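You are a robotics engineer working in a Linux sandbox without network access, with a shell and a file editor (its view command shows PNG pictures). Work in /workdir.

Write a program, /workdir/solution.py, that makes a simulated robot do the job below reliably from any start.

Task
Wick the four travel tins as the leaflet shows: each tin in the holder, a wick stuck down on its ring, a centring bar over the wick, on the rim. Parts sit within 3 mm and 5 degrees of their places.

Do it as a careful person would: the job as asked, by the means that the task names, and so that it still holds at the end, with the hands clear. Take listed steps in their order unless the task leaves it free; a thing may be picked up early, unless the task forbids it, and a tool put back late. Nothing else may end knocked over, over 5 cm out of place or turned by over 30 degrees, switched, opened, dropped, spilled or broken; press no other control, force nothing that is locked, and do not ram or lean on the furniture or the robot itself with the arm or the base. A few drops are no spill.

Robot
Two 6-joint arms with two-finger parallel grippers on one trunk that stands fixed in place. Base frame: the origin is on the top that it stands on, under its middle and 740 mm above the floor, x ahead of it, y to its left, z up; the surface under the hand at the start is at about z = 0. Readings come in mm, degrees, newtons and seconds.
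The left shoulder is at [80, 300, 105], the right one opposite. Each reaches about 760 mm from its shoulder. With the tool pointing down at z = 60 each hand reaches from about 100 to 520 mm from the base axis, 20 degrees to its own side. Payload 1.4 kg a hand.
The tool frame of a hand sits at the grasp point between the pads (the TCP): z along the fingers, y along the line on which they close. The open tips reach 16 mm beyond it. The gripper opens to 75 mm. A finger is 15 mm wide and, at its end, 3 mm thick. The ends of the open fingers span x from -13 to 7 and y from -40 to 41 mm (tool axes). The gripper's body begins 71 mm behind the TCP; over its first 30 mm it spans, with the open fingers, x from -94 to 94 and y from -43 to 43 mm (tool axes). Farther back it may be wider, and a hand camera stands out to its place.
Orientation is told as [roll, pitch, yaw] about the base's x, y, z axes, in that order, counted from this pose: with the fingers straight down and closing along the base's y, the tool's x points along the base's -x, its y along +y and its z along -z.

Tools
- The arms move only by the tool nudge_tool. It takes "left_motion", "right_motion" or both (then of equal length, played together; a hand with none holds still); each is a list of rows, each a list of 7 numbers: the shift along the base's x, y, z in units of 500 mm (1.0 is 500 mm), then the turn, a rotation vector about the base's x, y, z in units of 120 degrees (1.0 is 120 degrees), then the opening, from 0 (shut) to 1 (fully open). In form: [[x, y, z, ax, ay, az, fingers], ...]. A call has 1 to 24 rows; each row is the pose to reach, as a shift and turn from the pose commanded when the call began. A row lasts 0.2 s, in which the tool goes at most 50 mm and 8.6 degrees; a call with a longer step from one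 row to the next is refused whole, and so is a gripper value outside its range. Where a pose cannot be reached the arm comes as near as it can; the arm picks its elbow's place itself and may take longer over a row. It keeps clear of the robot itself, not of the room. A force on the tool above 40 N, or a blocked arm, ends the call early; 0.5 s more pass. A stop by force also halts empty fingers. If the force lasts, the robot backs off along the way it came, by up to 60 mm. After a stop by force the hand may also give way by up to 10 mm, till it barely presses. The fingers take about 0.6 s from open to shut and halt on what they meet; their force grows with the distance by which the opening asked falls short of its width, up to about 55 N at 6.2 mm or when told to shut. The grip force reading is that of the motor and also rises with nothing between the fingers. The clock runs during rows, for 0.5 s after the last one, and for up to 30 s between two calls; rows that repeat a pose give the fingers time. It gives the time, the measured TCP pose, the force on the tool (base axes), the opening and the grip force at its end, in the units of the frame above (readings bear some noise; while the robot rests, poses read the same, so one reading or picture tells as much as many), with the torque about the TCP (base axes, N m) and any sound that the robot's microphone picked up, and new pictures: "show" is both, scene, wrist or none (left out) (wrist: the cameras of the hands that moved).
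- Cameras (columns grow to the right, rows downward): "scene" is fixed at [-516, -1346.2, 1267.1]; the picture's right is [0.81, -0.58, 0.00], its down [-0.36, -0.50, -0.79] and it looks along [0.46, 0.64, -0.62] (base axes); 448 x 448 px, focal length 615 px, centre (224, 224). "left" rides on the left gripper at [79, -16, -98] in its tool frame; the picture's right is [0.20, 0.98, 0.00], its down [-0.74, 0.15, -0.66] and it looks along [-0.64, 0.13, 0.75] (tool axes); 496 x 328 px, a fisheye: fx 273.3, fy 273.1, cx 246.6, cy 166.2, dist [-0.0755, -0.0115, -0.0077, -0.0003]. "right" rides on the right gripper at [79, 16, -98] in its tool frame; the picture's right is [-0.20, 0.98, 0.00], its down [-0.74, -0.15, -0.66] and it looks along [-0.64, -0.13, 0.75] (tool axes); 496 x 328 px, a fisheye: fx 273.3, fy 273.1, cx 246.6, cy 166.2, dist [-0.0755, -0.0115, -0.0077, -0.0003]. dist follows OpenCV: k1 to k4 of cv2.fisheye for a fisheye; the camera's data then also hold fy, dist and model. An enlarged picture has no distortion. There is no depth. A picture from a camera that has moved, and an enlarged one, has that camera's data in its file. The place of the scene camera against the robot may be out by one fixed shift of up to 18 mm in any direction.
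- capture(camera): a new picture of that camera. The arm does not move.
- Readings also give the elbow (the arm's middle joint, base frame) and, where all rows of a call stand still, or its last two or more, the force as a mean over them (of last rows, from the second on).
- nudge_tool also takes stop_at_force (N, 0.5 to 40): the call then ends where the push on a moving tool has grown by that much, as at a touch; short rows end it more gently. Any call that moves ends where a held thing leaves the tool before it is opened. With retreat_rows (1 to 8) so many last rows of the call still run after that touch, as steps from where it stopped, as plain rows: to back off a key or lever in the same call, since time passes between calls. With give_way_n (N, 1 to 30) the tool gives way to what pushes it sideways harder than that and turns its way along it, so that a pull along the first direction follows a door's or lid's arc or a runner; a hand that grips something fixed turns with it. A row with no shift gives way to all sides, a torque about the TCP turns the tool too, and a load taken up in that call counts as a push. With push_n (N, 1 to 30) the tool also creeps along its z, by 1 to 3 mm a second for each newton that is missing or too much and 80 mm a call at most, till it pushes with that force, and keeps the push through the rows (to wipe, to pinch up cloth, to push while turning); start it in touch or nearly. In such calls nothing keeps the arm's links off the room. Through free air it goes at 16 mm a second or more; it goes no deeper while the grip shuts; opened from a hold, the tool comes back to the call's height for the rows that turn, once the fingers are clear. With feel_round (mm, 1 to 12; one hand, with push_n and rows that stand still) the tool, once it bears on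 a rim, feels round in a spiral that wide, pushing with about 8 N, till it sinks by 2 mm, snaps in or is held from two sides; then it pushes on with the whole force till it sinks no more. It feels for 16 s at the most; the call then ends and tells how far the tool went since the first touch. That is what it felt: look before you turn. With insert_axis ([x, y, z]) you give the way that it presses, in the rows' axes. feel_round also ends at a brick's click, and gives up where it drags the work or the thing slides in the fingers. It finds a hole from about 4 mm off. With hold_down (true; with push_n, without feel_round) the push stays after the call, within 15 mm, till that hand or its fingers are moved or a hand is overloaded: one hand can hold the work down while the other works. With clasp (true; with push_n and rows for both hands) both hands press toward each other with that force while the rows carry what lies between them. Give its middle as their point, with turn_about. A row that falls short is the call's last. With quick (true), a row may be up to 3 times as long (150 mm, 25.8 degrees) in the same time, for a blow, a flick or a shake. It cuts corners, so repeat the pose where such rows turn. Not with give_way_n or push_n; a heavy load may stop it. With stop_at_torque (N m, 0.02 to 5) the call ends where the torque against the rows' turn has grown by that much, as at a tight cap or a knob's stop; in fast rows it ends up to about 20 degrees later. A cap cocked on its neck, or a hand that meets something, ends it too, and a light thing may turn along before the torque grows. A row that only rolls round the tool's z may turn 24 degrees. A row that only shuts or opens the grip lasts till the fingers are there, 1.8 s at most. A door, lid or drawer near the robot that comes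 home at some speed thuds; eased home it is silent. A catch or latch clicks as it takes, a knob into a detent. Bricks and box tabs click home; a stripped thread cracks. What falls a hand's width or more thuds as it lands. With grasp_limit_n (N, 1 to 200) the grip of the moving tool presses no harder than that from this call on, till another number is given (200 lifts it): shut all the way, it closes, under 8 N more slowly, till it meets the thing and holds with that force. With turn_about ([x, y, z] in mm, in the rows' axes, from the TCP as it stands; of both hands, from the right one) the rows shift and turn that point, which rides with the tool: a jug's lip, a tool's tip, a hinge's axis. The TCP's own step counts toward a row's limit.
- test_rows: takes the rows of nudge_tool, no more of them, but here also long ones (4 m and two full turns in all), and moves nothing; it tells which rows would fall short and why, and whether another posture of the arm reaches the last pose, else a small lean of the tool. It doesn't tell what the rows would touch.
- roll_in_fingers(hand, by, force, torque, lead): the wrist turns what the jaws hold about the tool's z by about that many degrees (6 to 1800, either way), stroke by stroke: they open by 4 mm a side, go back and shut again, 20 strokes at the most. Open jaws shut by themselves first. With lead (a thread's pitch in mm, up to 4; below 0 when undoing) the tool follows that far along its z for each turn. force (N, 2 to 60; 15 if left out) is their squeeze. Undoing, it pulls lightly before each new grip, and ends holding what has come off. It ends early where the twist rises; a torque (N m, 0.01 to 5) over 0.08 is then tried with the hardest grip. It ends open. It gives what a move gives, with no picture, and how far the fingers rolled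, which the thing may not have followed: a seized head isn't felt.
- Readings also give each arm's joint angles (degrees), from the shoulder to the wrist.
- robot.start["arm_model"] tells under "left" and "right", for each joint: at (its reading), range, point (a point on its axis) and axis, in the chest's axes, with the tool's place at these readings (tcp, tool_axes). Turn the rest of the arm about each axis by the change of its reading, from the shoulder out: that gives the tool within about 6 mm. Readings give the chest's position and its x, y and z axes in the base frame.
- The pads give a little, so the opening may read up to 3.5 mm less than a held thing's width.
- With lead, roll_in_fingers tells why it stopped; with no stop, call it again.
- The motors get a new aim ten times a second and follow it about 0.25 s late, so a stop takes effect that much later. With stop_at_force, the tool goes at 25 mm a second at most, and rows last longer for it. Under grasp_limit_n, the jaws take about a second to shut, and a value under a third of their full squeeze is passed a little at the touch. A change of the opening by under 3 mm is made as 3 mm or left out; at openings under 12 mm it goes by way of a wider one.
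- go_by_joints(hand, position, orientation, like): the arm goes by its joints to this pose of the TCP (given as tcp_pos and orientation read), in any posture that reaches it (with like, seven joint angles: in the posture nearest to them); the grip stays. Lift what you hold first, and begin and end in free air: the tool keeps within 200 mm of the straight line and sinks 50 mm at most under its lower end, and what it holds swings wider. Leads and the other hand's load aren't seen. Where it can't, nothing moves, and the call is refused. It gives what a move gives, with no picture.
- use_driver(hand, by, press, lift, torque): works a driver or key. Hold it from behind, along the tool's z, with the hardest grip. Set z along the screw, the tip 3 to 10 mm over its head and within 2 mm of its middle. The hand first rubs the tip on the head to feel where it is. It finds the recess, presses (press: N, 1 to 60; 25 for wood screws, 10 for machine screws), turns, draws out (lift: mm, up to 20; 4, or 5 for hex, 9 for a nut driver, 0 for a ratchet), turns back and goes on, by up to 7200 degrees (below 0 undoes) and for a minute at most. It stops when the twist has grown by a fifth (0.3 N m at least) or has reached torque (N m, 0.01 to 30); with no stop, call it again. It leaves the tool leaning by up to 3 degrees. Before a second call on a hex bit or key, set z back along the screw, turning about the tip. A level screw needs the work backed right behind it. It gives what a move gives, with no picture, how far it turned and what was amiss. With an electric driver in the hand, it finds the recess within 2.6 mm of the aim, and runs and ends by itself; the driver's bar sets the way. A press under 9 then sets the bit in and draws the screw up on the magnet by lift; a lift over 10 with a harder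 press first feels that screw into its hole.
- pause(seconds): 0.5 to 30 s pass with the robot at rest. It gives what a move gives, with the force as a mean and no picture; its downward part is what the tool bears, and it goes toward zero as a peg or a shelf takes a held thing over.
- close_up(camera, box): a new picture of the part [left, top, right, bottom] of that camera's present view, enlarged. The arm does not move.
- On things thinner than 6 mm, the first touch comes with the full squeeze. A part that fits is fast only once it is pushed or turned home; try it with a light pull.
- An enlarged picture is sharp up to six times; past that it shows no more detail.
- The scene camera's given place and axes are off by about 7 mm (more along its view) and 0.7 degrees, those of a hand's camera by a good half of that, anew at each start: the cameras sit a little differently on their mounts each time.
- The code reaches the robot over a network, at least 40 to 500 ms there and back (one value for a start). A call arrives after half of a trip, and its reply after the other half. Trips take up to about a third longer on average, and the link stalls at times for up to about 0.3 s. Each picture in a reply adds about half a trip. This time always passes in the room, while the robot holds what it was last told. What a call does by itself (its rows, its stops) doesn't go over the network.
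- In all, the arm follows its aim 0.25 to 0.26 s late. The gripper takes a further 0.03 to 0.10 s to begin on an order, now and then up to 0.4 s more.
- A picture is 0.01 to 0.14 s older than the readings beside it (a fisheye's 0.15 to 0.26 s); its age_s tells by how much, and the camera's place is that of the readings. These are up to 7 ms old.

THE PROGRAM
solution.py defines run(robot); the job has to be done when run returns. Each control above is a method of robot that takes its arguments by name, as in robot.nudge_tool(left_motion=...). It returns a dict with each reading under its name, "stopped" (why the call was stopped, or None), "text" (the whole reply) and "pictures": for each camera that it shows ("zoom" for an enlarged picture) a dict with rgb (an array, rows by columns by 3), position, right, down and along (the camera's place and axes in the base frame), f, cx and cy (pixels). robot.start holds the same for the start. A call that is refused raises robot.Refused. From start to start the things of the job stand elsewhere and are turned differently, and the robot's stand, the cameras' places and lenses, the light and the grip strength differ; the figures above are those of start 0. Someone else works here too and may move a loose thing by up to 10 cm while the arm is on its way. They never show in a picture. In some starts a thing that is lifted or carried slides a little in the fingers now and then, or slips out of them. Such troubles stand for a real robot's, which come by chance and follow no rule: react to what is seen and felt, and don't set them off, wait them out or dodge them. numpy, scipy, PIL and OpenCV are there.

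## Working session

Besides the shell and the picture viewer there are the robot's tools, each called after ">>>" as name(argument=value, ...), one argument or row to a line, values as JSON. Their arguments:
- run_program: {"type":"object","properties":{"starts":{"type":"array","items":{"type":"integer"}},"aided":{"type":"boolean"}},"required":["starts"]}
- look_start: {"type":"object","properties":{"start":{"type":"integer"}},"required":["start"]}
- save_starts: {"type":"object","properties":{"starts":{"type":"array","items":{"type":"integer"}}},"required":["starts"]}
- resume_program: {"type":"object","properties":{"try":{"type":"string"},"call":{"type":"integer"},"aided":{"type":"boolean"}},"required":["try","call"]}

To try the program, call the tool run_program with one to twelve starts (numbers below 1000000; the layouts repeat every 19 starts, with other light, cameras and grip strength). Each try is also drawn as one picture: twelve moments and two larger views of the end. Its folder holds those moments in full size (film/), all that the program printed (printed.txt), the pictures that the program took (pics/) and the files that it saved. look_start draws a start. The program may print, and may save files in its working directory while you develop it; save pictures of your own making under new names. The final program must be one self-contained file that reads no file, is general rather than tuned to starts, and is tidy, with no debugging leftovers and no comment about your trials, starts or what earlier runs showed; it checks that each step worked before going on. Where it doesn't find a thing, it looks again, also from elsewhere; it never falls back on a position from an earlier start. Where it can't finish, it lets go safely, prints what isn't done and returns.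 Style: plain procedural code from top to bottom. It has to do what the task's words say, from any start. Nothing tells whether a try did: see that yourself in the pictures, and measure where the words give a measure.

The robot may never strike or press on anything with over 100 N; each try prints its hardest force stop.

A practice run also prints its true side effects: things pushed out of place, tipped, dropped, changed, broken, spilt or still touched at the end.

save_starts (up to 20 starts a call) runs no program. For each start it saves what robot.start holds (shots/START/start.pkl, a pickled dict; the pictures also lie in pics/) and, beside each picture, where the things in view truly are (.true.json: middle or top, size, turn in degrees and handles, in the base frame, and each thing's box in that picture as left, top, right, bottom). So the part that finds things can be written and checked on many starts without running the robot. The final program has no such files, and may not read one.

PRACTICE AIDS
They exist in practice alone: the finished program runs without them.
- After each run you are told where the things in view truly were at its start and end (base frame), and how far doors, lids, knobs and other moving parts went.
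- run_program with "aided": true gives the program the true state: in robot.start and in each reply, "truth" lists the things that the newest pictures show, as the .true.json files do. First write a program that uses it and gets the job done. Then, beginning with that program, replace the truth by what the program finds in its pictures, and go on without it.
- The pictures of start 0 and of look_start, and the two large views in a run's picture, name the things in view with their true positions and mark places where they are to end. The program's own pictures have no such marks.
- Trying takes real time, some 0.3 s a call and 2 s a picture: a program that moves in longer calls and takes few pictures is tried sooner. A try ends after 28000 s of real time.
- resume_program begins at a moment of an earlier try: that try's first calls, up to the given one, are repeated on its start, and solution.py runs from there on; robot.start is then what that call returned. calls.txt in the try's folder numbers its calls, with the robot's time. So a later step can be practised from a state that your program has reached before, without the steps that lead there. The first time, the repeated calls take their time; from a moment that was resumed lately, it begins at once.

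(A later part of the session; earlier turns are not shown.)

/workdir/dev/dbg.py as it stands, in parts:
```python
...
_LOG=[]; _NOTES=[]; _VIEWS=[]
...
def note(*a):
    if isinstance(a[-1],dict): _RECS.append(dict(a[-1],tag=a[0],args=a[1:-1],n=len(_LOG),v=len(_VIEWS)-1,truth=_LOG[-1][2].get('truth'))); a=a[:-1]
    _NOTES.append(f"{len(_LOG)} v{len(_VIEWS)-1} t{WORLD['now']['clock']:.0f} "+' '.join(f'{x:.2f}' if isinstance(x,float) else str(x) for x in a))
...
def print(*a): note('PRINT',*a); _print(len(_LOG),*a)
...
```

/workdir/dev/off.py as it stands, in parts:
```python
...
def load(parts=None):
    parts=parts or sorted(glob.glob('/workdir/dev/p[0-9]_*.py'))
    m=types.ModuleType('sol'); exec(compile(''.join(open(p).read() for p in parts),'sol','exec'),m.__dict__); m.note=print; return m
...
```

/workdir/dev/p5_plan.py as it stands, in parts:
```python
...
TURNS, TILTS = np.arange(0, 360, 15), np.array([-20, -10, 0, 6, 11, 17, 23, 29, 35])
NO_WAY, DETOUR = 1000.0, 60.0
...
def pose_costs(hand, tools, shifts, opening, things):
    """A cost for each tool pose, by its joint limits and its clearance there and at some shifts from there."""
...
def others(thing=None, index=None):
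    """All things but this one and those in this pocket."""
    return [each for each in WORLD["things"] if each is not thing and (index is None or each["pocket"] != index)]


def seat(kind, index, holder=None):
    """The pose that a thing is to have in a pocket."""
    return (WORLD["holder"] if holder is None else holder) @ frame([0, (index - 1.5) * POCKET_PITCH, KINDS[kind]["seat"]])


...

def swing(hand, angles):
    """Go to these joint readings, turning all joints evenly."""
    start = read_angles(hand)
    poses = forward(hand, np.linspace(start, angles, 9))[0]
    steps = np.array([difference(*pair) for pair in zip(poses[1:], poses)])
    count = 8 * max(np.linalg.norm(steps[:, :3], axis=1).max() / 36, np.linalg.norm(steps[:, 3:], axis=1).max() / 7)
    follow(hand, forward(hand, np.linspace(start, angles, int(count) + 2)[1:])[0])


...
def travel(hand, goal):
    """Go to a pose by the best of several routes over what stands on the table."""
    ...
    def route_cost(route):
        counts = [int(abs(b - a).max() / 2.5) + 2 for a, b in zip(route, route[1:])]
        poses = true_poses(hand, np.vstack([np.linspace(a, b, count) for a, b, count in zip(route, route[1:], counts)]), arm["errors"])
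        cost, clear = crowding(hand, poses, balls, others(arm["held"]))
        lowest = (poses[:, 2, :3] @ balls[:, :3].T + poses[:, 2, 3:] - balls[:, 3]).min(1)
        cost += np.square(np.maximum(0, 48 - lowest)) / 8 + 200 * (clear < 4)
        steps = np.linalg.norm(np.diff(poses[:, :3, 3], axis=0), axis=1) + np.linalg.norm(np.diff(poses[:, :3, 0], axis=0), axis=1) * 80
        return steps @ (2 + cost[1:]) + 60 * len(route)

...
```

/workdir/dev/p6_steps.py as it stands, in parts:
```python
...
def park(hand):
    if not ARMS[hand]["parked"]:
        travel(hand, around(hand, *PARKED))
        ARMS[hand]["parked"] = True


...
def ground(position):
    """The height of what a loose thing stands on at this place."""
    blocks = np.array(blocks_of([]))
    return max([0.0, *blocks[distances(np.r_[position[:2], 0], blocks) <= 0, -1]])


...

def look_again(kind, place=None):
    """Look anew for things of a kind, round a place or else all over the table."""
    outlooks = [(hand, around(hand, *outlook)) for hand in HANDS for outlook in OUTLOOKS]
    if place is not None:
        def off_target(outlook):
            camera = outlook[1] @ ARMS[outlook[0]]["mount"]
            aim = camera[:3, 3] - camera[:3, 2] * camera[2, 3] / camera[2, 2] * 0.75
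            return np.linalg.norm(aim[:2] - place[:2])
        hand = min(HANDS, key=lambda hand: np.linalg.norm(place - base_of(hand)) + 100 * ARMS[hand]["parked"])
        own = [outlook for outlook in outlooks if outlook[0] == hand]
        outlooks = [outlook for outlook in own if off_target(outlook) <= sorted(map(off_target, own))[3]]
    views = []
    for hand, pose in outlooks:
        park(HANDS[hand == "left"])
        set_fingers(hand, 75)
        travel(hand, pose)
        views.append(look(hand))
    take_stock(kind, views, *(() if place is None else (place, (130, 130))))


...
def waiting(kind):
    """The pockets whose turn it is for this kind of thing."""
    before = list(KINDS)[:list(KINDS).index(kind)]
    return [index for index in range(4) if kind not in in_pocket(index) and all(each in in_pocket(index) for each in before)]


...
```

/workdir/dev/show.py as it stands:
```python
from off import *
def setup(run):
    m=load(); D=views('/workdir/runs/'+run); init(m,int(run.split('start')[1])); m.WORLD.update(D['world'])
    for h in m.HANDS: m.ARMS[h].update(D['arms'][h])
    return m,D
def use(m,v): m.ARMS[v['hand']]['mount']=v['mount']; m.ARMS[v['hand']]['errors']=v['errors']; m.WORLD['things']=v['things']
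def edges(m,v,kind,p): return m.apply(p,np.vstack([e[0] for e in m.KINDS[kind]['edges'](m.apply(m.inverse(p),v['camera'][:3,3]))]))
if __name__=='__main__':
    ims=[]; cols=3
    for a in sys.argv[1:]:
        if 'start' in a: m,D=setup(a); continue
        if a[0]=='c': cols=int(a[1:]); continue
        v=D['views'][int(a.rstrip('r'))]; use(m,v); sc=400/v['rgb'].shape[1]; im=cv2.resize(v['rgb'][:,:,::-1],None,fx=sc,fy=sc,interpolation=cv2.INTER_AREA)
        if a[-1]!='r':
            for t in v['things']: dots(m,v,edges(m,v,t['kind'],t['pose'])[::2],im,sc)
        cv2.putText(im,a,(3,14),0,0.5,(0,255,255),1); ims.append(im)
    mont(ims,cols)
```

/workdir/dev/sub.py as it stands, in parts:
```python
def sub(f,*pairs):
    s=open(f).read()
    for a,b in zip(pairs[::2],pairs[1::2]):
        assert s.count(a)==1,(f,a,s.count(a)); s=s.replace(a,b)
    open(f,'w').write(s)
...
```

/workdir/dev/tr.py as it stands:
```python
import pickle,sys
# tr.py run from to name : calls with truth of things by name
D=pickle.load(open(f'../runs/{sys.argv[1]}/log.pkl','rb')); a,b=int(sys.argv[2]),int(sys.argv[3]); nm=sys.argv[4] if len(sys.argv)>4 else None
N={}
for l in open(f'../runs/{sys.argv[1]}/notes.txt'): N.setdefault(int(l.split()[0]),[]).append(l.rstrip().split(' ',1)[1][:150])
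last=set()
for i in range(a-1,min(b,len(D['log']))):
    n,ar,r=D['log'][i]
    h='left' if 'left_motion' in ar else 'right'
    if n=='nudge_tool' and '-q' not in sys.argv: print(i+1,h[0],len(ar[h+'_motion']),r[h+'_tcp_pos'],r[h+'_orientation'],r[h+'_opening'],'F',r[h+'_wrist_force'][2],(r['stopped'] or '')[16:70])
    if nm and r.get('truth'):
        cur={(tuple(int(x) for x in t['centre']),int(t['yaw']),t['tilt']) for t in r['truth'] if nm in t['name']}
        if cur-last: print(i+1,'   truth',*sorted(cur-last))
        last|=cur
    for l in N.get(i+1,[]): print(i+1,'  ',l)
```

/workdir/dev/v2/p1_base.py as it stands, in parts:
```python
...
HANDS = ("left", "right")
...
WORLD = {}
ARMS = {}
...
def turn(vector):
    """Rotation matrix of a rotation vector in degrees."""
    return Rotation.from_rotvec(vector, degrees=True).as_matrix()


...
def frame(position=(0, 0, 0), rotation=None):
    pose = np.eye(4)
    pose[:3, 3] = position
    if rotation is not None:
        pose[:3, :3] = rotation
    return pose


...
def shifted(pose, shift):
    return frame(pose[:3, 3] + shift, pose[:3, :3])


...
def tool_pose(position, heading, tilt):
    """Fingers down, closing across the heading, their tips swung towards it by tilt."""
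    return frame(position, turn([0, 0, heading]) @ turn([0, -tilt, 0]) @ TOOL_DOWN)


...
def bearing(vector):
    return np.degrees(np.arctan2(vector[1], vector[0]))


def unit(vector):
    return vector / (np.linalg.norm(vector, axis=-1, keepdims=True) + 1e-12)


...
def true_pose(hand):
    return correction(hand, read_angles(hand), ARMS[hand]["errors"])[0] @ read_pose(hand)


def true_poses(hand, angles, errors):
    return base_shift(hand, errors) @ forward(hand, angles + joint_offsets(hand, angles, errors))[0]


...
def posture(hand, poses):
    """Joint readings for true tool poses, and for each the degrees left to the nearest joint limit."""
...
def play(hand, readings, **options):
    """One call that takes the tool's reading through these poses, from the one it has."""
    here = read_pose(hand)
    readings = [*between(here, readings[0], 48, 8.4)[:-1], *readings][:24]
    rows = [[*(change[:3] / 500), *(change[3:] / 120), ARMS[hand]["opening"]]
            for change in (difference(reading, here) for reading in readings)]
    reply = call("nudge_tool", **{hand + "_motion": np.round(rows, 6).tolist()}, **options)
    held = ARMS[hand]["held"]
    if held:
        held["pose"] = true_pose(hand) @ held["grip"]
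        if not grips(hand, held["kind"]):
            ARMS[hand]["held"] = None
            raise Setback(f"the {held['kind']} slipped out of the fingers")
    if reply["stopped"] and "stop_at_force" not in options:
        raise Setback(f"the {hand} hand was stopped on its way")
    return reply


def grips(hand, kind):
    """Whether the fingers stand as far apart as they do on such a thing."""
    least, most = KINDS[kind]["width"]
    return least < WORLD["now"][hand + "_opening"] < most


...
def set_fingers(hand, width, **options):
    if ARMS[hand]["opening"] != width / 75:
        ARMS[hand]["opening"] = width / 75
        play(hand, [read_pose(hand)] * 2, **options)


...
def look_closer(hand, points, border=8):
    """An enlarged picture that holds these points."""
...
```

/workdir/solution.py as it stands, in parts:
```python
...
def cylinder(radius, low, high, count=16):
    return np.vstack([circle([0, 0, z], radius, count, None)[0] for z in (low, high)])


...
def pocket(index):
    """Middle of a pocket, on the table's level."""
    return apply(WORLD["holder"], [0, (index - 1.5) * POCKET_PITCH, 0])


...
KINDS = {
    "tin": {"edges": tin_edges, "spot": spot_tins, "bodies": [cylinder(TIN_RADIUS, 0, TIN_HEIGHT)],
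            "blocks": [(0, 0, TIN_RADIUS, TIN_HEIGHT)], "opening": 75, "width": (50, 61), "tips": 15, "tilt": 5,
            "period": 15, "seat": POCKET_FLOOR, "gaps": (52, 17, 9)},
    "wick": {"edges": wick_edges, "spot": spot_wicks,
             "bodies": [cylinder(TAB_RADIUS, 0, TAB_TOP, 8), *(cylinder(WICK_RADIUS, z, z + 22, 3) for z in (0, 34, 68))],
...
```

```bash
cd /workdir/dev; python3 tr.py 018_start75 120 178 'travel tin' | cut -c1-200; echo; python3 tr.py 018_start75 440 462 'centring bar' | cut -c1-200
```

```text
120 r 1 [298.0, 88.5, 76.1] [0.0, -12.6, 58.9] 74.8 F 0.4 
120    truth ((130, 64, 19), 84, 0) ((309, 90, 19), -68, 0) ((320, -221, 25), -68, 0) ((320, -40, 25), 89, 0)
121 r 2 [304.8, 97.8, 34.7] [0.1, -13.0, 58.8] 74.8 F 1.0 
122    v43 t190 size_up 0.82 [ 1.5 -0.3 -0.3  0.   0.5 -0. ]
123 r 1 [305.4, 95.6, 33.1] [0.0, -12.8, 58.7] 74.8 F 0.7 
124 r 2 [305.9, 95.5, 32.7] [0.0, -12.8, 58.6] 56.8 F 1.3 
125 r 3 [301.4, 84.9, 82.4] [0.0, -12.7, 58.6] 56.8 F -1.8 
125    truth ((305, 80, 69), -68, 0)
126 r 7 [315.3, -128.6, 90.6] [-0.9, -12.8, 43.8] 57.0 F -1.0 
126    truth ((311, -133, 36), -81, 19)
127    truth ((314, -131, 33), -82, 19)
127    v44 t198 holder [-1.   0.6 -0.   0.1  0.1  0.1]
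128    v45 t198 held 0 [-0.6  0.2 -0.2 -0.2 -0.1  1.9]
128    v45 t198 held 0 [ 2.9  0.4 -3.3 -0.2  5.2  1.3]
128    v45 t198 aim 52 [ 1.7  1.7 -1.1  0.   0.2 -0. ]
129 r 1 [316.0, -127.1, 91.0] [-0.6, -12.9, 43.8] 0.0 F -0.2  (right hand): the held thing left the tool; the comma
129    v45 t200 STOPPED stopped in row 1 (right hand): the held thing left the tool; the commanded pose is now the measured one
129    v45 t200 PRINT Trying again: the tin slipped out of the fingers.
130 r 2 [316.2, -127.4, 91.1] [-0.7, -12.9, 43.8] 29.9 F 1.8 
131 r 2 [311.5, -130.8, 119.0] [-0.6, -12.8, 43.8] 29.9 F -0.7 
132 r 2 [311.8, -130.4, 119.9] [-0.7, -12.9, 43.8] 75.0 F 0.0 
133 r 1 [312.6, -129.9, 151.2] [-0.7, -12.9, 43.9] 75.0 F 0.0 
134 r 14 [310.2, -143.4, 149.7] [9.3, 12.9, -47.8] 75.0 F -0.3 
135 r 4 [325.2, -150.5, 150.3] [0.8, 19.6, -75.3] 75.0 F 0.1 
136 r 2 [325.4, -150.0, 88.1] [0.9, 19.9, -75.9] 75.0 F 1.0 
138    v47 t212 sits 0.37 [-1.1 -0.9  2.6] 2.32 0
139 r 12 [268.0, -298.6, 169.8] [0.3, -2.9, -1.4] 75.0 F -0.2 
141 r 5 [239.9, -197.3, 173.2] [-0.4, -3.8, 29.1] 75.0 F 0.3 
143 r 6 [184.0, -122.3, 169.8] [-0.7, -3.2, 69.0] 75.0 F -0.2 
145 r 14 [218.3, -130.6, 170.2] [1.6, -0.8, -26.9] 75.0 F 0.1 
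146 r 2 [230.1, -133.9, 172.5] [1.0, -0.3, -40.9] 75.0 F 1.0 
147    v51 t227 PLAN tin right [124.  62.] 90 6 [ 315. -310.] 0
148 r 14 [169.7, 8.1, 115.6] [2.2, -6.0, 53.7] 75.0 F -2.0 
149 r 5 [121.5, 62.2, 85.2] [-0.2, -7.3, 89.3] 75.0 F -0.1 
150    v52 t233 size_up 0.97 [1.3 3.7 1.7 0.1 0.5 0. ]
151 r 1 [124.0, 67.6, 75.0] [-0.4, -8.0, 89.2] 75.0 F 0.8 
152 r 2 [123.1, 71.7, 37.2] [-0.4, -8.0, 89.3] 75.0 F -0.3 
153    v53 t237 size_up 0.87 [-0.8  0.6  0.9  0.1  0.3 -0. ]
154 r 2 [122.9, 71.8, 35.6] [-0.4, -7.7, 89.0] 57.0 F 0.1 
155 r 3 [122.6, 65.6, 86.5] [-0.4, -7.6, 89.0] 57.0 F -0.8 
155    truth ((129, 59, 70), 84, 0)
156 r 1 [122.6, 64.6, 107.3] [-0.4, -7.6, 89.0] 57.0 F -0.6 
156    truth ((129, 59, 90), 84, 0)
157 r 14 [334.7, -220.0, 111.2] [0.1, -6.9, -4.0] 57.0 F 0.4 
157    truth ((334, -222, 98), -9, 1)
158 r 4 [319.1, -311.7, 106.1] [-0.1, -7.1, -31.3] 57.0 F 0.6 
158    truth ((318, -311, 93), -36, 0)
159 r 1 [320.3, -311.4, 92.4] [0.0, -7.3, -31.2] 57.0 F 0.2 
159    truth ((319, -311, 80), -36, 1)
160    truth ((319, -311, 80), -36, 0)
160    v54 t249 holder [-0.1  0.7 -0.2  0.   0.   0.1]
161    v55 t249 held 0.92 [ 0.5  0.1 -1.2 -0.2  0.1  0.9]
161    v55 t249 aim 52 [ 0.3  0.9 -3.1 -0.2  0.1 -0. ]
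162 r 2 [320.2, -310.1, 53.9] [-0.1, -7.6, -31.2] 57.0 F 0.0 
162    truth ((319, -310, 41), -36, 1)
163    v56 t252 holder None
164    v57 t252 held 0.96 [-0. -0. -0.  0. -0. -0.]
164    v57 t252 aim 17 [ 0.5 -0.1  0.2  0.1  0.3  0. ]
165 r 1 [320.4, -310.3, 50.7] [-0.4, -7.2, -31.1] 57.0 F -0.5 
165    truth ((319, -310, 38), -36, 0)
166 r 1 [321.3, -310.4, 50.0] [-0.4, -7.2, -31.1] 57.0 F 0.0 
166    truth ((320, -310, 38), -36, 0)
167 r 1 [320.5, -310.7, 47.8] [-0.1, -7.3, -31.2] 57.0 F 0.2 
167    truth ((320, -310, 35), -36, 0)
168 r 1 [321.1, -309.9, 46.6] [-0.2, -7.2, -31.1] 57.0 F 0.5 
168    truth ((320, -310, 34), -36, 0)
168    v57 t257 crept [0.2 0.4 9.5 0.1 0.1 0.1]
169 r 1 [321.1, -310.6, 37.4] [-0.1, -7.3, -31.2] 56.8 F 0.4  (right hand): the force on the tool changed by as muc
169    truth ((320, -310, 25), -36, 0)
169    v57 t259 lower True [ 0.3 -0.3  0.4  0.1 -0.1 -0. ] [0.2, 1.2, 0.4]
170 r 2 [321.1, -310.7, 37.4] [-0.1, -7.3, -31.2] 74.8 F 0.7 
171 r 2 [316.5, -305.0, 88.7] [-0.1, -7.2, -31.1] 74.8 F -0.4 
173    v59 t261 sits 0.99 [ 0.2  0.7 -0.1] 0.29 0
173    v59 t261 PLAN tin right [ 321.2 -127.5] 45 17 [ 315. -130.] 2
174 r 11 [312.7, -140.2, 99.3] [-0.1, -18.4, 43.2] 74.8 F -0.9 
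175    v60 t266 size_up 0 [-1.  -1.7  3.6  0.1  0.1 -0. ]
175    v60 t266 PRINT Trying again: the tin is not where it was.
176 r 3 [304.8, -133.7, 91.4] [0.5, -18.7, 29.4] 74.8 F -0.3 
178    v62 t269 sits 0.21 [-2.2  0.4 -1.2] 1.06 0

440    truth ((204, -187, 11), -124, 0) ((403, -567, 11), 139, 0) ((515, -545, 11), 66, 0) ((580, -454, 11), 40, 0)
440    v153 t665 size_up 1.00 [ 4.2 -2.2  0.8 -0.8 -0.3  1.5]
441 r 1 [397.4, -567.9, 61.5] [-0.3, -7.4, -41.7] 35.6 F -0.7 
442 r 2 [401.3, -570.8, 21.0] [-0.3, -7.4, -41.6] 35.6 F 0.7 
443    v154 t669 size_up 0.97 [ 0.2 -0.3  0.5 -0.7 -0.4 -0. ]
444 r 2 [401.6, -571.2, 20.2] [-0.4, -7.4, -41.5] 17.2 F -0.8 
444    truth ((403, -567, 12), 139, 1)
445 r 3 [397.9, -567.4, 68.5] [-0.4, -7.3, -41.4] 17.2 F -0.3 
445    truth ((399, -564, 60), 139, 1)
446 r 3 [360.2, -536.6, 151.8] [-0.3, -7.3, -41.4] 0.0 F -1.3  (right hand): the held thing left the tool; the comma
446    truth ((392, -526, 9), 138, 90)
446    v154 t675 STOPPED stopped in row 3 (right hand): the held thing left the tool; the commanded pose is now the measured one
446    v154 t675 PRINT Trying again: the bar slipped out of the fingers.
447 r 2 [360.2, -536.9, 152.2] [-0.4, -7.4, -41.4] 29.9 F -0.4 
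448 r 1 [357.9, -534.4, 172.4] [-0.4, -7.6, -41.4] 29.9 F 0.6 
448    v154 t678 TEXT ['right hand out of reach, approached as far as the arm can: row 1 (row 1: joint 4 at its end (1 is at the shoulder); short by 10.0 mm 
449 r 2 [357.4, -534.3, 171.9] [-0.4, -7.6, -41.4] 74.8 F -1.5 
450 r 12 [228.4, -466.6, 170.7] [-0.8, 0.1, 39.0] 74.8 F 0.1 
452 r 11 [231.3, -419.2, 170.7] [-0.6, -2.9, -35.8] 74.8 F -0.3 
454 r 5 [267.6, -300.4, 171.0] [-0.3, -3.3, -1.2] 74.8 F -0.1 
456 r 8 [316.5, -515.1, 211.4] [-0.2, -19.3, -41.0] 74.8 F -2.0 
457    v158 t692 PLAN bar right [ 395.  -534.5] 180 6 [ 315. -310.] 0
458 r 2 [316.6, -515.2, 211.6] [-0.3, -19.4, -41.0] 35.9 F 0.0 
459 r 5 [397.1, -535.8, 72.6] [0.2, -7.4, -48.9] 35.9 F 1.0 
460    v159 t698 size_up 0.27 [-2.2  5.7 -1.4 -0.   0.   5.1]
460    v159 t698 PRINT Trying again: the bar is not where it was.
461 r 2 [396.5, -535.6, 71.8] [0.2, -7.4, -48.8] 74.8 F 0.9 
462 r 13 [231.5, -467.7, 170.9] [-1.4, 0.1, 38.7] 74.8 F 1.0 
```

```bash
cd /workdir/dev; grep -n "PLAN\|PRINT\|STOP\|TEXT" ../runs/018_start86/notes.txt | cut -c1-230 | head -24; python3 tr.py 018_start86 94 118 'travel tin' | cut -c1-200;  python3 tr.py 018_start86 152 163 'travel tin' | cut -c1-200; python3 tr.py 018_start72 266 276 'wick' | cut -c1-200
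```

```text
2:62 v25 t78 PLAN tin left [284. 504.] 45 6 [215. 175.] 2
17:87 v35 t124 PLAN tin left [140. 494.] 90 6 [215. 265.] 3
24:100 v39 t145 PRINT Trying again: the tin slipped out of the fingers.
26:108 v41 t153 PLAN tin left [340. 298.] 0 11 [215.  -5.] 0
29:116 v43 t166 STOPPED stopped in row 4 (left hand): the held thing left the tool; the commanded pose is now the measured one
30:116 v43 t166 PRINT Trying again: the tin slipped out of the fingers.
31:128 v47 t182 PLAN tin left [334.1 267.7] 0 11 [215.  -5.] 0
43:151 v55 t208 PLAN tin right [ -4. 144.] 60 11 [215.  85.] 1
44:159 v55 t227 TEXT ['right hand out of reach, approached as far as the arm can: row 4 (row 4: joint 4 at its end (1 is at the shoulder); short by 12.0 mm and 1.0 degrees)']
45:159 v55 t227 PRINT Trying again: the right arm was held up on its way.
46:243 v85 t343 PLAN tin left [ -4. 148.] 315 11 [215.  85.] 1
59:275 v94 t386 PLAN wick left [370.  38.] 300 11 [215.  -5.] 0
75:300 v99 t421 PLAN wick right [372. -10.] 90 11 [215.  85.] 1
94:335 v105 t468 PLAN wick left [366. 134.] 300 11 [215. 175.] 2
109:364 v110 t510 PLAN wick left [368.  86.] 270 11 [215. 265.] 3
123:387 v115 t541 PLAN bar right [ 336. -218.] 180 6 [215.  -5.] 0
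136:411 v120 t576 PLAN bar left [ 348. -126.] 180 17 [215. 175.] 2
139:422 v122 t595 PRINT Trying again: the bar is not where it was.
140:436 v126 t619 PLAN bar left [ 266. -148.] 180 17 [215. 175.] 2
153:463 v131 t660 PLAN bar left [213.7 176.2] 180 6 [215. 175.] 2
163:479 v135 t678 PLAN bar left [106. 114.] 210 6 [215. 265.] 3
176:504 v140 t712 PLAN bar left [290. 170.] 285 0 [215.  85.] 1
189:534 v145 t753 PRINT All four tins are wicked.
94 l 1 [131.3, 499.7, 33.8] [-1.4, -8.9, 87.4] 74.9 F 0.0 
94    truth ((3, 136, 19), -116, 0) ((143, 488, 19), -33, 0) ((220, 171, 25), 79, 0) ((345, 293, 19), -56, 0)
95 l 2 [131.2, 500.0, 33.8] [-1.6, -8.7, 87.2] 56.3 F -0.5 
95    truth ((142, 488, 19), -33, 0)
96 l 3 [131.0, 493.6, 85.4] [-1.6, -8.6, 87.2] 56.3 F -0.6 
96    truth ((140, 483, 71), -33, 0)
97 l 9 [218.3, 257.4, 89.0] [-2.8, -7.7, 27.4] 56.7 F -0.1 
97    truth ((220, 260, 26), -99, 3)
98    truth ((220, 259, 25), -101, 0)
98    v38 t143 holder [-0.2  0.3 -0.1  0.   0.  -0. ]
99    v39 t143 held 0 [-2.3  0.4 -3.2 -0.3 -0.8  1.9]
99    v39 t143 held 0 [-3.3  0.2  1.  -0.1 -4.3  0.4]
99    v39 t143 aim 52 [ 0.6  0.3  0.7 -0.1  0.   0. ]
100 l 2 [217.5, 257.6, 87.5] [-2.9, -7.7, 27.1] 4.9 F 1.2  (left hand): the held thing left the tool; the comman
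100    v39 t145 PRINT Trying again: the tin slipped out of the fingers.
101 l 2 [217.4, 257.5, 87.5] [-2.8, -7.7, 27.1] 35.0 F -0.3 
102 l 2 [215.8, 257.9, 117.8] [-2.8, -7.6, 27.1] 35.0 F -0.8 
103 l 2 [215.8, 257.9, 117.6] [-2.7, -7.6, 27.0] 74.9 F -0.8 
104 l 1 [215.8, 258.3, 151.6] [-2.8, -7.6, 27.1] 74.9 F -1.1 
105 l 4 [251.8, 272.0, 137.7] [-5.3, 13.0, 26.3] 74.9 F -1.0 
106 l 2 [231.2, 268.8, 85.6] [-3.6, 18.0, 26.6] 74.9 F 1.6 
108    v41 t153 sits 0.97 [-0.5 -0.7 -0.8] 0.54 0
108    v41 t153 PLAN tin left [340. 298.] 0 11 [215.  -5.] 0
109 l 7 [336.9, 293.3, 85.7] [-0.6, -13.7, -2.3] 74.9 F 0.6 
110    v42 t156 size_up 0.99 [ 0.5 -0.1 -0.6  0.2  0.6  0. ]
111 l 1 [337.8, 293.6, 73.1] [-0.5, -14.2, -2.8] 74.9 F -0.3 
112 l 2 [344.4, 294.6, 33.4] [-0.5, -14.2, -2.8] 74.9 F -0.1 
113    v43 t160 size_up 0.85 [-0.3  0.8 -0.4  0.1  0.6  0. ]
114 l 2 [344.6, 294.9, 33.0] [-0.5, -14.2, -3.0] 56.3 F 0.3 
114    truth ((345, 294, 19), -57, 0)
115 l 3 [335.3, 292.4, 82.4] [-0.6, -14.1, -3.0] 56.3 F -1.8 
115    truth ((336, 293, 68), -57, 0)
116 l 9 [311.8, 176.1, 85.2] [-0.6, -14.8, -26.9] 31.5 F -0.2  (left hand): the held thing left the tool; the comman
116    truth ((339, 263, 19), -62, 0)
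116    v43 t166 STOPPED stopped in row 4 (left hand): the held thing left the tool; the commanded pose is now the measured one
116    v43 t166 PRINT Trying again: the tin slipped out of the fingers.
117 l 2 [311.7, 176.1, 85.1] [-0.6, -14.7, -26.9] 61.2 F -0.5 
118 l 2 [305.5, 178.4, 114.8] [-0.6, -14.7, -27.0] 61.2 F -1.1 
152 l 3 [182.1, 43.9, 156.6] [-0.6, -15.3, -63.1] 74.9 F 0.8 
152    truth ((3, 136, 19), -116, 0) ((220, -10, 25), -122, 0) ((220, 171, 25), 79, 0) ((220, 259, 25), -101, 0)
153 l 2 [170.9, 73.3, 181.8] [-0.7, -8.2, -66.9] 74.9 F -0.4 
154 l 14 [272.3, 437.8, 182.0] [-0.5, -7.8, 29.1] 74.9 F -1.5 
155 l 4 [185.7, 519.0, 179.5] [-0.6, -8.2, 57.4] 74.9 F 0.2 
156 r 1 [189.8, -525.6, 206.3] [0.0, -9.7, -60.3] 74.9 F -1.6 
157 r 14 [423.2, -320.5, 230.0] [2.4, -18.8, -19.8] 74.9 F -1.6 
158 r 14 [331.3, 69.3, 235.6] [11.4, -26.3, 18.0] 74.9 F 1.8 
159 r 12 [236.8, 149.1, 237.9] [14.6, -28.5, 27.5] 74.9 F -1.7 
159    v55 t227 TEXT ['right hand out of reach, approached as far as the arm can: row 4 (row 4: joint 4 at its end (1 is at the shoulder); short by 12.0 mm a
159    v55 t227 PRINT Trying again: the right arm was held up on its way.
160 r 6 [173.9, -10.8, 224.3] [10.4, -24.1, 28.8] 74.9 F 0.7 
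161 r 14 [305.4, -416.0, 190.6] [1.2, -14.3, -37.8] 74.9 F -0.3 
162 r 5 [195.6, -525.4, 186.4] [0.3, -10.1, -63.3] 74.9 F 0.4 
163 r 1 [191.9, -521.2, 184.3] [0.2, -9.9, -63.3] 74.9 F 0.3 
266    truth ((319, -221, 55), 42, 0) ((320, -40, 55), 73, 0) ((321, -130, 55), 57, 0) ((463, -124, 3), -89, 0) ((470, -196, 51), 91, 0)
266    v79 t340 size_up 0.89 [ 0.3 -1.   0.  -0.3  0.4 -0.9]
267 r 1 [455.3, -196.3, 116.9] [3.6, -18.3, -1.3] 23.6 F 0.4 
268 r 2 [466.3, -196.8, 79.3] [3.7, -18.5, -1.7] 23.6 F 1.7 
269    v80 t344 size_up 0.89 [ 0.7  0.7 -1.4 -0.   0.2 -0.1]
270 r 1 [468.8, -195.8, 76.4] [3.4, -18.2, -1.1] 23.6 F 0.6 
271 r 2 [468.8, -195.3, 76.1] [3.6, -18.4, -0.9] 1.6 F -0.2 
272 r 3 [454.2, -197.1, 126.9] [3.6, -18.4, -0.7] 0.0 F 0.1  (right hand): the held thing left the tool; the comma
272    truth ((455, -200, 51), 66, 0)
272    v80 t349 STOPPED stopped in row 3 (right hand): the held thing left the tool; the commanded pose is now the measured one
272    v80 t349 PRINT Trying again: the wick slipped out of the fingers.
273 r 2 [454.2, -197.1, 127.1] [3.6, -18.3, -0.7] 30.0 F -0.3 
274 r 1 [444.3, -197.1, 154.0] [3.6, -18.2, -0.5] 30.0 F -0.2 
275 r 2 [444.9, -197.1, 155.1] [3.7, -18.3, -0.5] 75.0 F -0.9 
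276 r 6 [269.4, -288.4, 171.6] [2.6, -3.9, -0.5] 75.0 F 0.9 
```

```bash
cd /workdir/dev; python3 - <<'E'
import pickle
D=pickle.load(open('../runs/018_start75/log.pkl','rb'))
for i in (126,459):
    for t in D['log'][i][2]['truth']:
        if t['tilt']>5: print(t)
print([ (r['left_joint angles'] if 0 else r['right_joint angles']) for n,a,r in pickle.load(open('../runs/018_start86/log.pkl','rb'))['log'][155:160]])
E
python3 show.py 018_start75 47r 60r 62r 159r 155r 016_start32 45r
```

```text
{'name': 'travel tin', 'centre': [314.0, -131.0, 33.0], 'size': [58.0, 58.0, 38.0], 'yaw': -82.0, 'tilt': 19, 'foot_top_z': [4.0, 62.0]}
{'name': 'travel tin', 'centre': [314.0, -131.0, 33.0], 'size': [58.0, 58.0, 38.0], 'yaw': -82.0, 'tilt': 19, 'foot_top_z': [4.0, 61.0]}
{'name': 'centring bar', 'centre': [392.0, -526.0, 9.0], 'size': [71.0, 18.0, 22.0], 'yaw': 138.0, 'tilt': 90, 'foot_top_z': [-2.0, 20.0]}
[[-60.1, 1.0, 0.0, 83.9, 85.5, 90.1, 0.2], [-3.8, 18.2, 0.0, 58.2, 84.8, 92.7, 15.2], [52.6, 34.8, 0.0, 33.9, 83.1, 94.8, 30.7], [67.6, 40.3, 0.0, 24.8, 83.6, 96.0, 34.7], [67.2, -3.6, 0.0, 86.5, 71.7, 96.1, 34.7]]
```

View /workdir/pics/z.png

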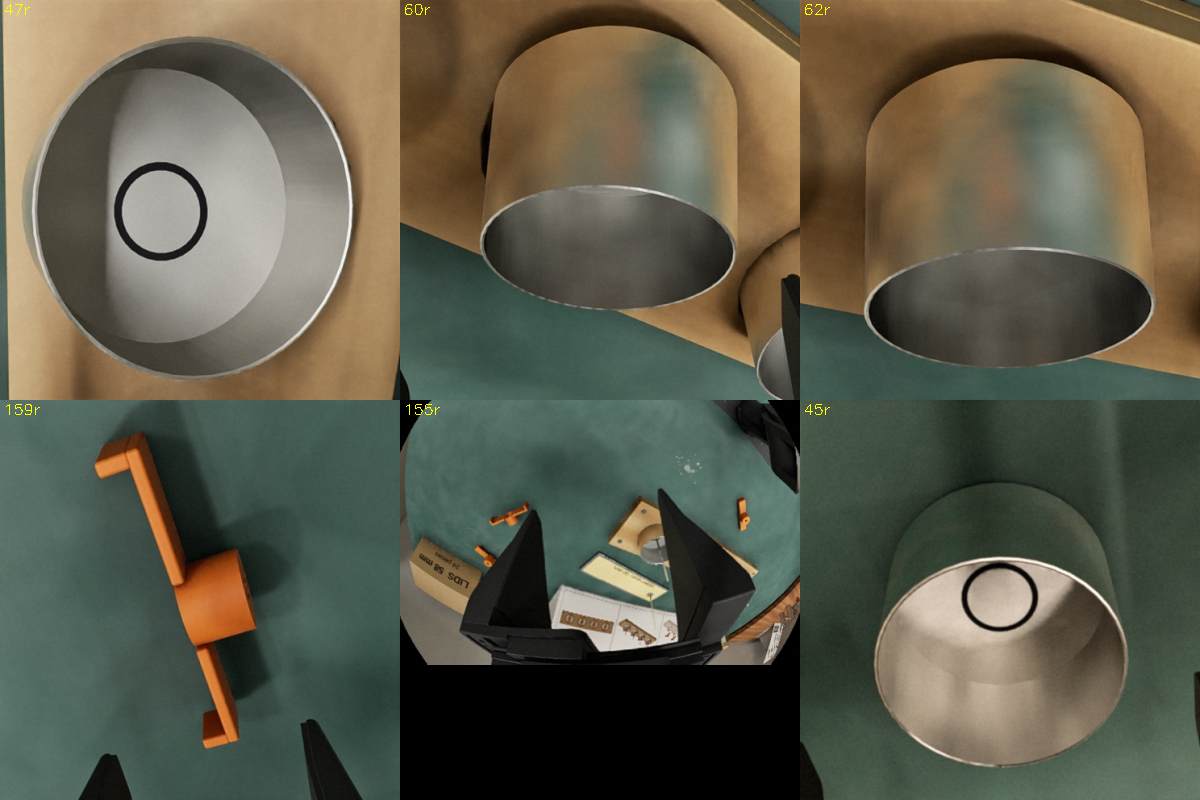

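```bash
cd /workdir/dev; cat > ed.py <<'E'
from sub import *
sub('p1_base.py',
'''        held["pose"] = true_pose(hand) @ held["grip"]
        if not grips(hand, held["kind"]):
            ARMS[hand]["held"] = None
''','''        before, held["pose"] = held["pose"], true_pose(hand) @ held["grip"]
        if not grips(hand, held["kind"]):
            back = (before - held["pose"])[:3, 3]
            held["pose"] = shifted(held["pose"], back * min(0.5, 60 / (np.linalg.norm(back) + 1)))
            ARMS[hand]["held"] = None
''')
sub('p5_plan.py',
'''        poses = true_poses(hand, np.vstack([np.linspace(a, b, count) for a, b, count in zip(route, route[1:], counts)]), arm["errors"])
''','''        angles = np.vstack([np.linspace(a, b, count) for a, b, count in zip(route, route[1:], counts)])
        poses = true_poses(hand, angles, arm["errors"])
''',
'''/ 8 + 200 * (clear < 4)
''','''/ 8 + np.maximum(0, 38 - angles[:, 2]) + 200 * (clear < 4)
''',
'''def swing(hand, angles):''','''def outlooks_round(place):
    """The hand whose camera can best see a place from all sides, and up to four poses for that."""
    rounds = []
    for hand in HANDS:
        tools = np.array([tool_pose([*place[:2], 15], heading, tilt) @ frame([105, 0, -125]) for heading in TURNS for tilt in (-15, -5, 5, 15)])
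        costs = pose_costs(hand, tools, [0], 75, others())
        sights = unit((tools @ ARMS[hand]["mount"])[:, :3, 3] - [*place[:2], 15])
        chosen, total = [], 0
        while len(chosen) < 4 and costs.min() < NO_WAY:
            chosen.append(costs.argmin())
            total += costs.min()
            costs = costs + 2 * np.maximum(0, 50 - np.degrees(np.arccos(np.minimum(sights @ sights[chosen[-1]], 1))))
        outlooks = sorted(tools[chosen], key=lambda tool: posture(hand, tool)[0][0, 5])
        rounds.append((total + NO_WAY * (4 - len(chosen)) + 20 * ARMS[hand]["parked"], hand, outlooks))
    return min(rounds, key=lambda each: each[0])[1:]


def swing(hand, angles):''')
sub('p6_steps.py',
'''def look_again(kind, place=None):''','''def look_round(place, radius):
    """Enlarged pictures of a place from several sides."""
    hand, outlooks = outlooks_round(place)
    park(HANDS[hand == "left"])
    set_fingers(hand, 75)
    views = []
    for outlook in outlooks:
        travel(hand, outlook)
        views.append(look_closer(hand, cylinder(radius, 0, 30) + [*place[:2], 0], 0))
    return views


def look_again(kind, place=None):''')
E
python3 ed.py
cat > hook.py <<'E'


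# dev only: let things go in mid-carry
_rng=np.random.default_rng(); _DROP={'left':None,'chance':dict(tin=CH_TIN,wick=CH_WICK,bar=CH_BAR),'n':0}
_call2=call
def call(name, **a):
    hand='left' if 'left_motion' in a else 'right'
    if name=='nudge_tool' and _DROP['left'] is not None and ARMS[hand]['held']:
        rows=a[hand+'_motion']; k=_DROP['left']; _DROP['left']-=len(rows)
        if k<len(rows):
            _DROP['left']=None; _DROP['n']+=1; op=min(1,(WORLD['now'][hand+'_opening']+22)/75)
            rows=[r if i<k else r[:6]+[op] for i,r in enumerate(rows[:k+3])]
            a[hand+'_motion']=rows; _call2(name,**a); note('DROP',ARMS[hand]['held']['kind'],k)
            return _call2(name,**{hand+'_motion':[[0]*7]*2})
    return _call2(name,**a)
_lift=lift
def lift(hand):
    t=ARMS[hand]['held']; _DROP['left']=None
    if _rng.random()<_DROP['chance'][t['kind']] and not t.get('dropped') and _DROP['n']<MAXDROPS: _DROP['left']=int(_rng.integers(3,20))
    _lift(hand)
_lower=lower
def lower(*a): _DROP['left']=None; return _lower(*a)
_put_in=put_in
def put_in(*a): _DROP['left']=None; return _put_in(*a)
E
cat > hook_data.py <<'E'
_NM={'tin':'travel tin','wick':'tabbed wick','bar':'centring bar'}
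_find_again=find_again
def find_again(thing):
    kind=thing['kind']; place=thing['pose'][:3,3].copy(); thing.update(pocket=None,astray=False)
    WORLD['things']=others(thing); v0=len(_VIEWS); n0=len(_LOG)
    views=look_round(place,105)
    T={tuple(t['centre']):t for n,a,r in _LOG[n0:] for t in r.get('truth') or [] if t['name']==_NM[kind]}
    H=WORLD['holder']; hc=min([(320,-75),(220,125),(320,-275),(320,-175)],key=lambda c:np.linalg.norm(H[:2,3]-c)); R=H[:3,:3]*np.sign(H[0,0]); R[2,2]=1
    mine=lambda c:R@(np.array(c)-[*hc,0])+H[:3,3]
    T=[(mine(c),t) for c,t in T.items() if all(np.linalg.norm((mine(c)-o['pose'][:3,3])[:2])>14 for o in WORLD['things'] if o['kind']==kind)]
    if not T: note('FELL',kind,'unseen',dict(kind=kind,place=place,views=list(range(v0,len(_VIEWS))),true=None)); print('fell',kind,'unseen'); return
    c,t=min(T,key=lambda x:np.linalg.norm((x[0]-place)[:2]))
    note('FELL',kind,c,t['tilt'],dict(kind=kind,place=place,views=list(range(v0,len(_VIEWS))),true=dict(t,mine=c)))
    print('fell',kind,t['centre'],t['tilt'],round(np.linalg.norm((c-place)[:2])))
    lev=ground(c); pose=frame([*c[:2],lev],turn([0,0,t['yaw']]))
    new=dict(thing,pose=pose,level=lev); WORLD['things'].append(new)
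    for i in waiting(kind):
        if np.linalg.norm((pocket(i)-c)[:2])<3 and t['tilt']<3: new.update(pose=seat(kind,i),pocket=i,off=0,stuck=False,level=KINDS[kind]['seat']); return
    if t['tilt']>3 or abs(t['foot_top_z'][0]-lev)>2:
        WORLD['misses']+=[dict(new,hand='left',tool=np.eye(4))]*3
def look_again(kind,place=None): pass
E
cat > build_hook.sh <<'E'
cd /workdir/dev; (cat p[0-9]_*.py dbg.py; sed "s/CH_TIN/$1/;s/CH_WICK/$2/;s/CH_BAR/$3/;s/MAXDROPS/$4/" hook.py; [ -n "$5" ] && cat $5) > ../solution.py; python3 -c "import ast;ast.parse(open('../solution.py').read())"
E
sh build_hook.sh 0.55 0.75 0.75 12 hook_data.py
cat > r2.py <<'E'
from show import *
m,D=setup('018_start75'); use(m,D['views'][30])
for p in [(320,-130),(120,60),(500,-550),(0,140),(600,-420),(250,-690),(450,0)]:
    t0=time.time(); h,o=m.outlooks_round(np.array([*p,0.])); print(p,h,[(round(m.bearing(-t[:,0])),round(np.degrees(np.arcsin(-t[2,0]))),int(t[2,3])) for t in o],round(time.time()-t0,2))
E
python3 r2.py
```

```text
(320, -130) right [(105, 5, 130), (30, 5, 130), (-60, -15, 162), (-45, 15, 108)] 0.06
(120, 60) left [(-150, 15, 108), (180, -15, 162), (-105, 5, 130), (-45, 15, 108)] 0.05
(500, -550) right [(30, 15, 108), (-30, 5, 130), (-30, 15, 108), (-90, 15, 108)] 0.04
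(0, 140) left [(-165, 15, 108), (180, 5, 130), (-60, 5, 130), (0, -15, 162)] 0.05
(600, -420) right [(30, 15, 108), (15, 15, 108), (-30, 15, 108), (-45, 15, 108)] 0.04
(250, -690) right [(0, 15, 108), (-60, 5, 130), (-135, 15, 108), (180, -15, 162)] 0.04
(450, 0) left [(-90, 15, 108), (-60, 15, 108), (-30, 15, 108), (15, 15, 108)] 0.05
```

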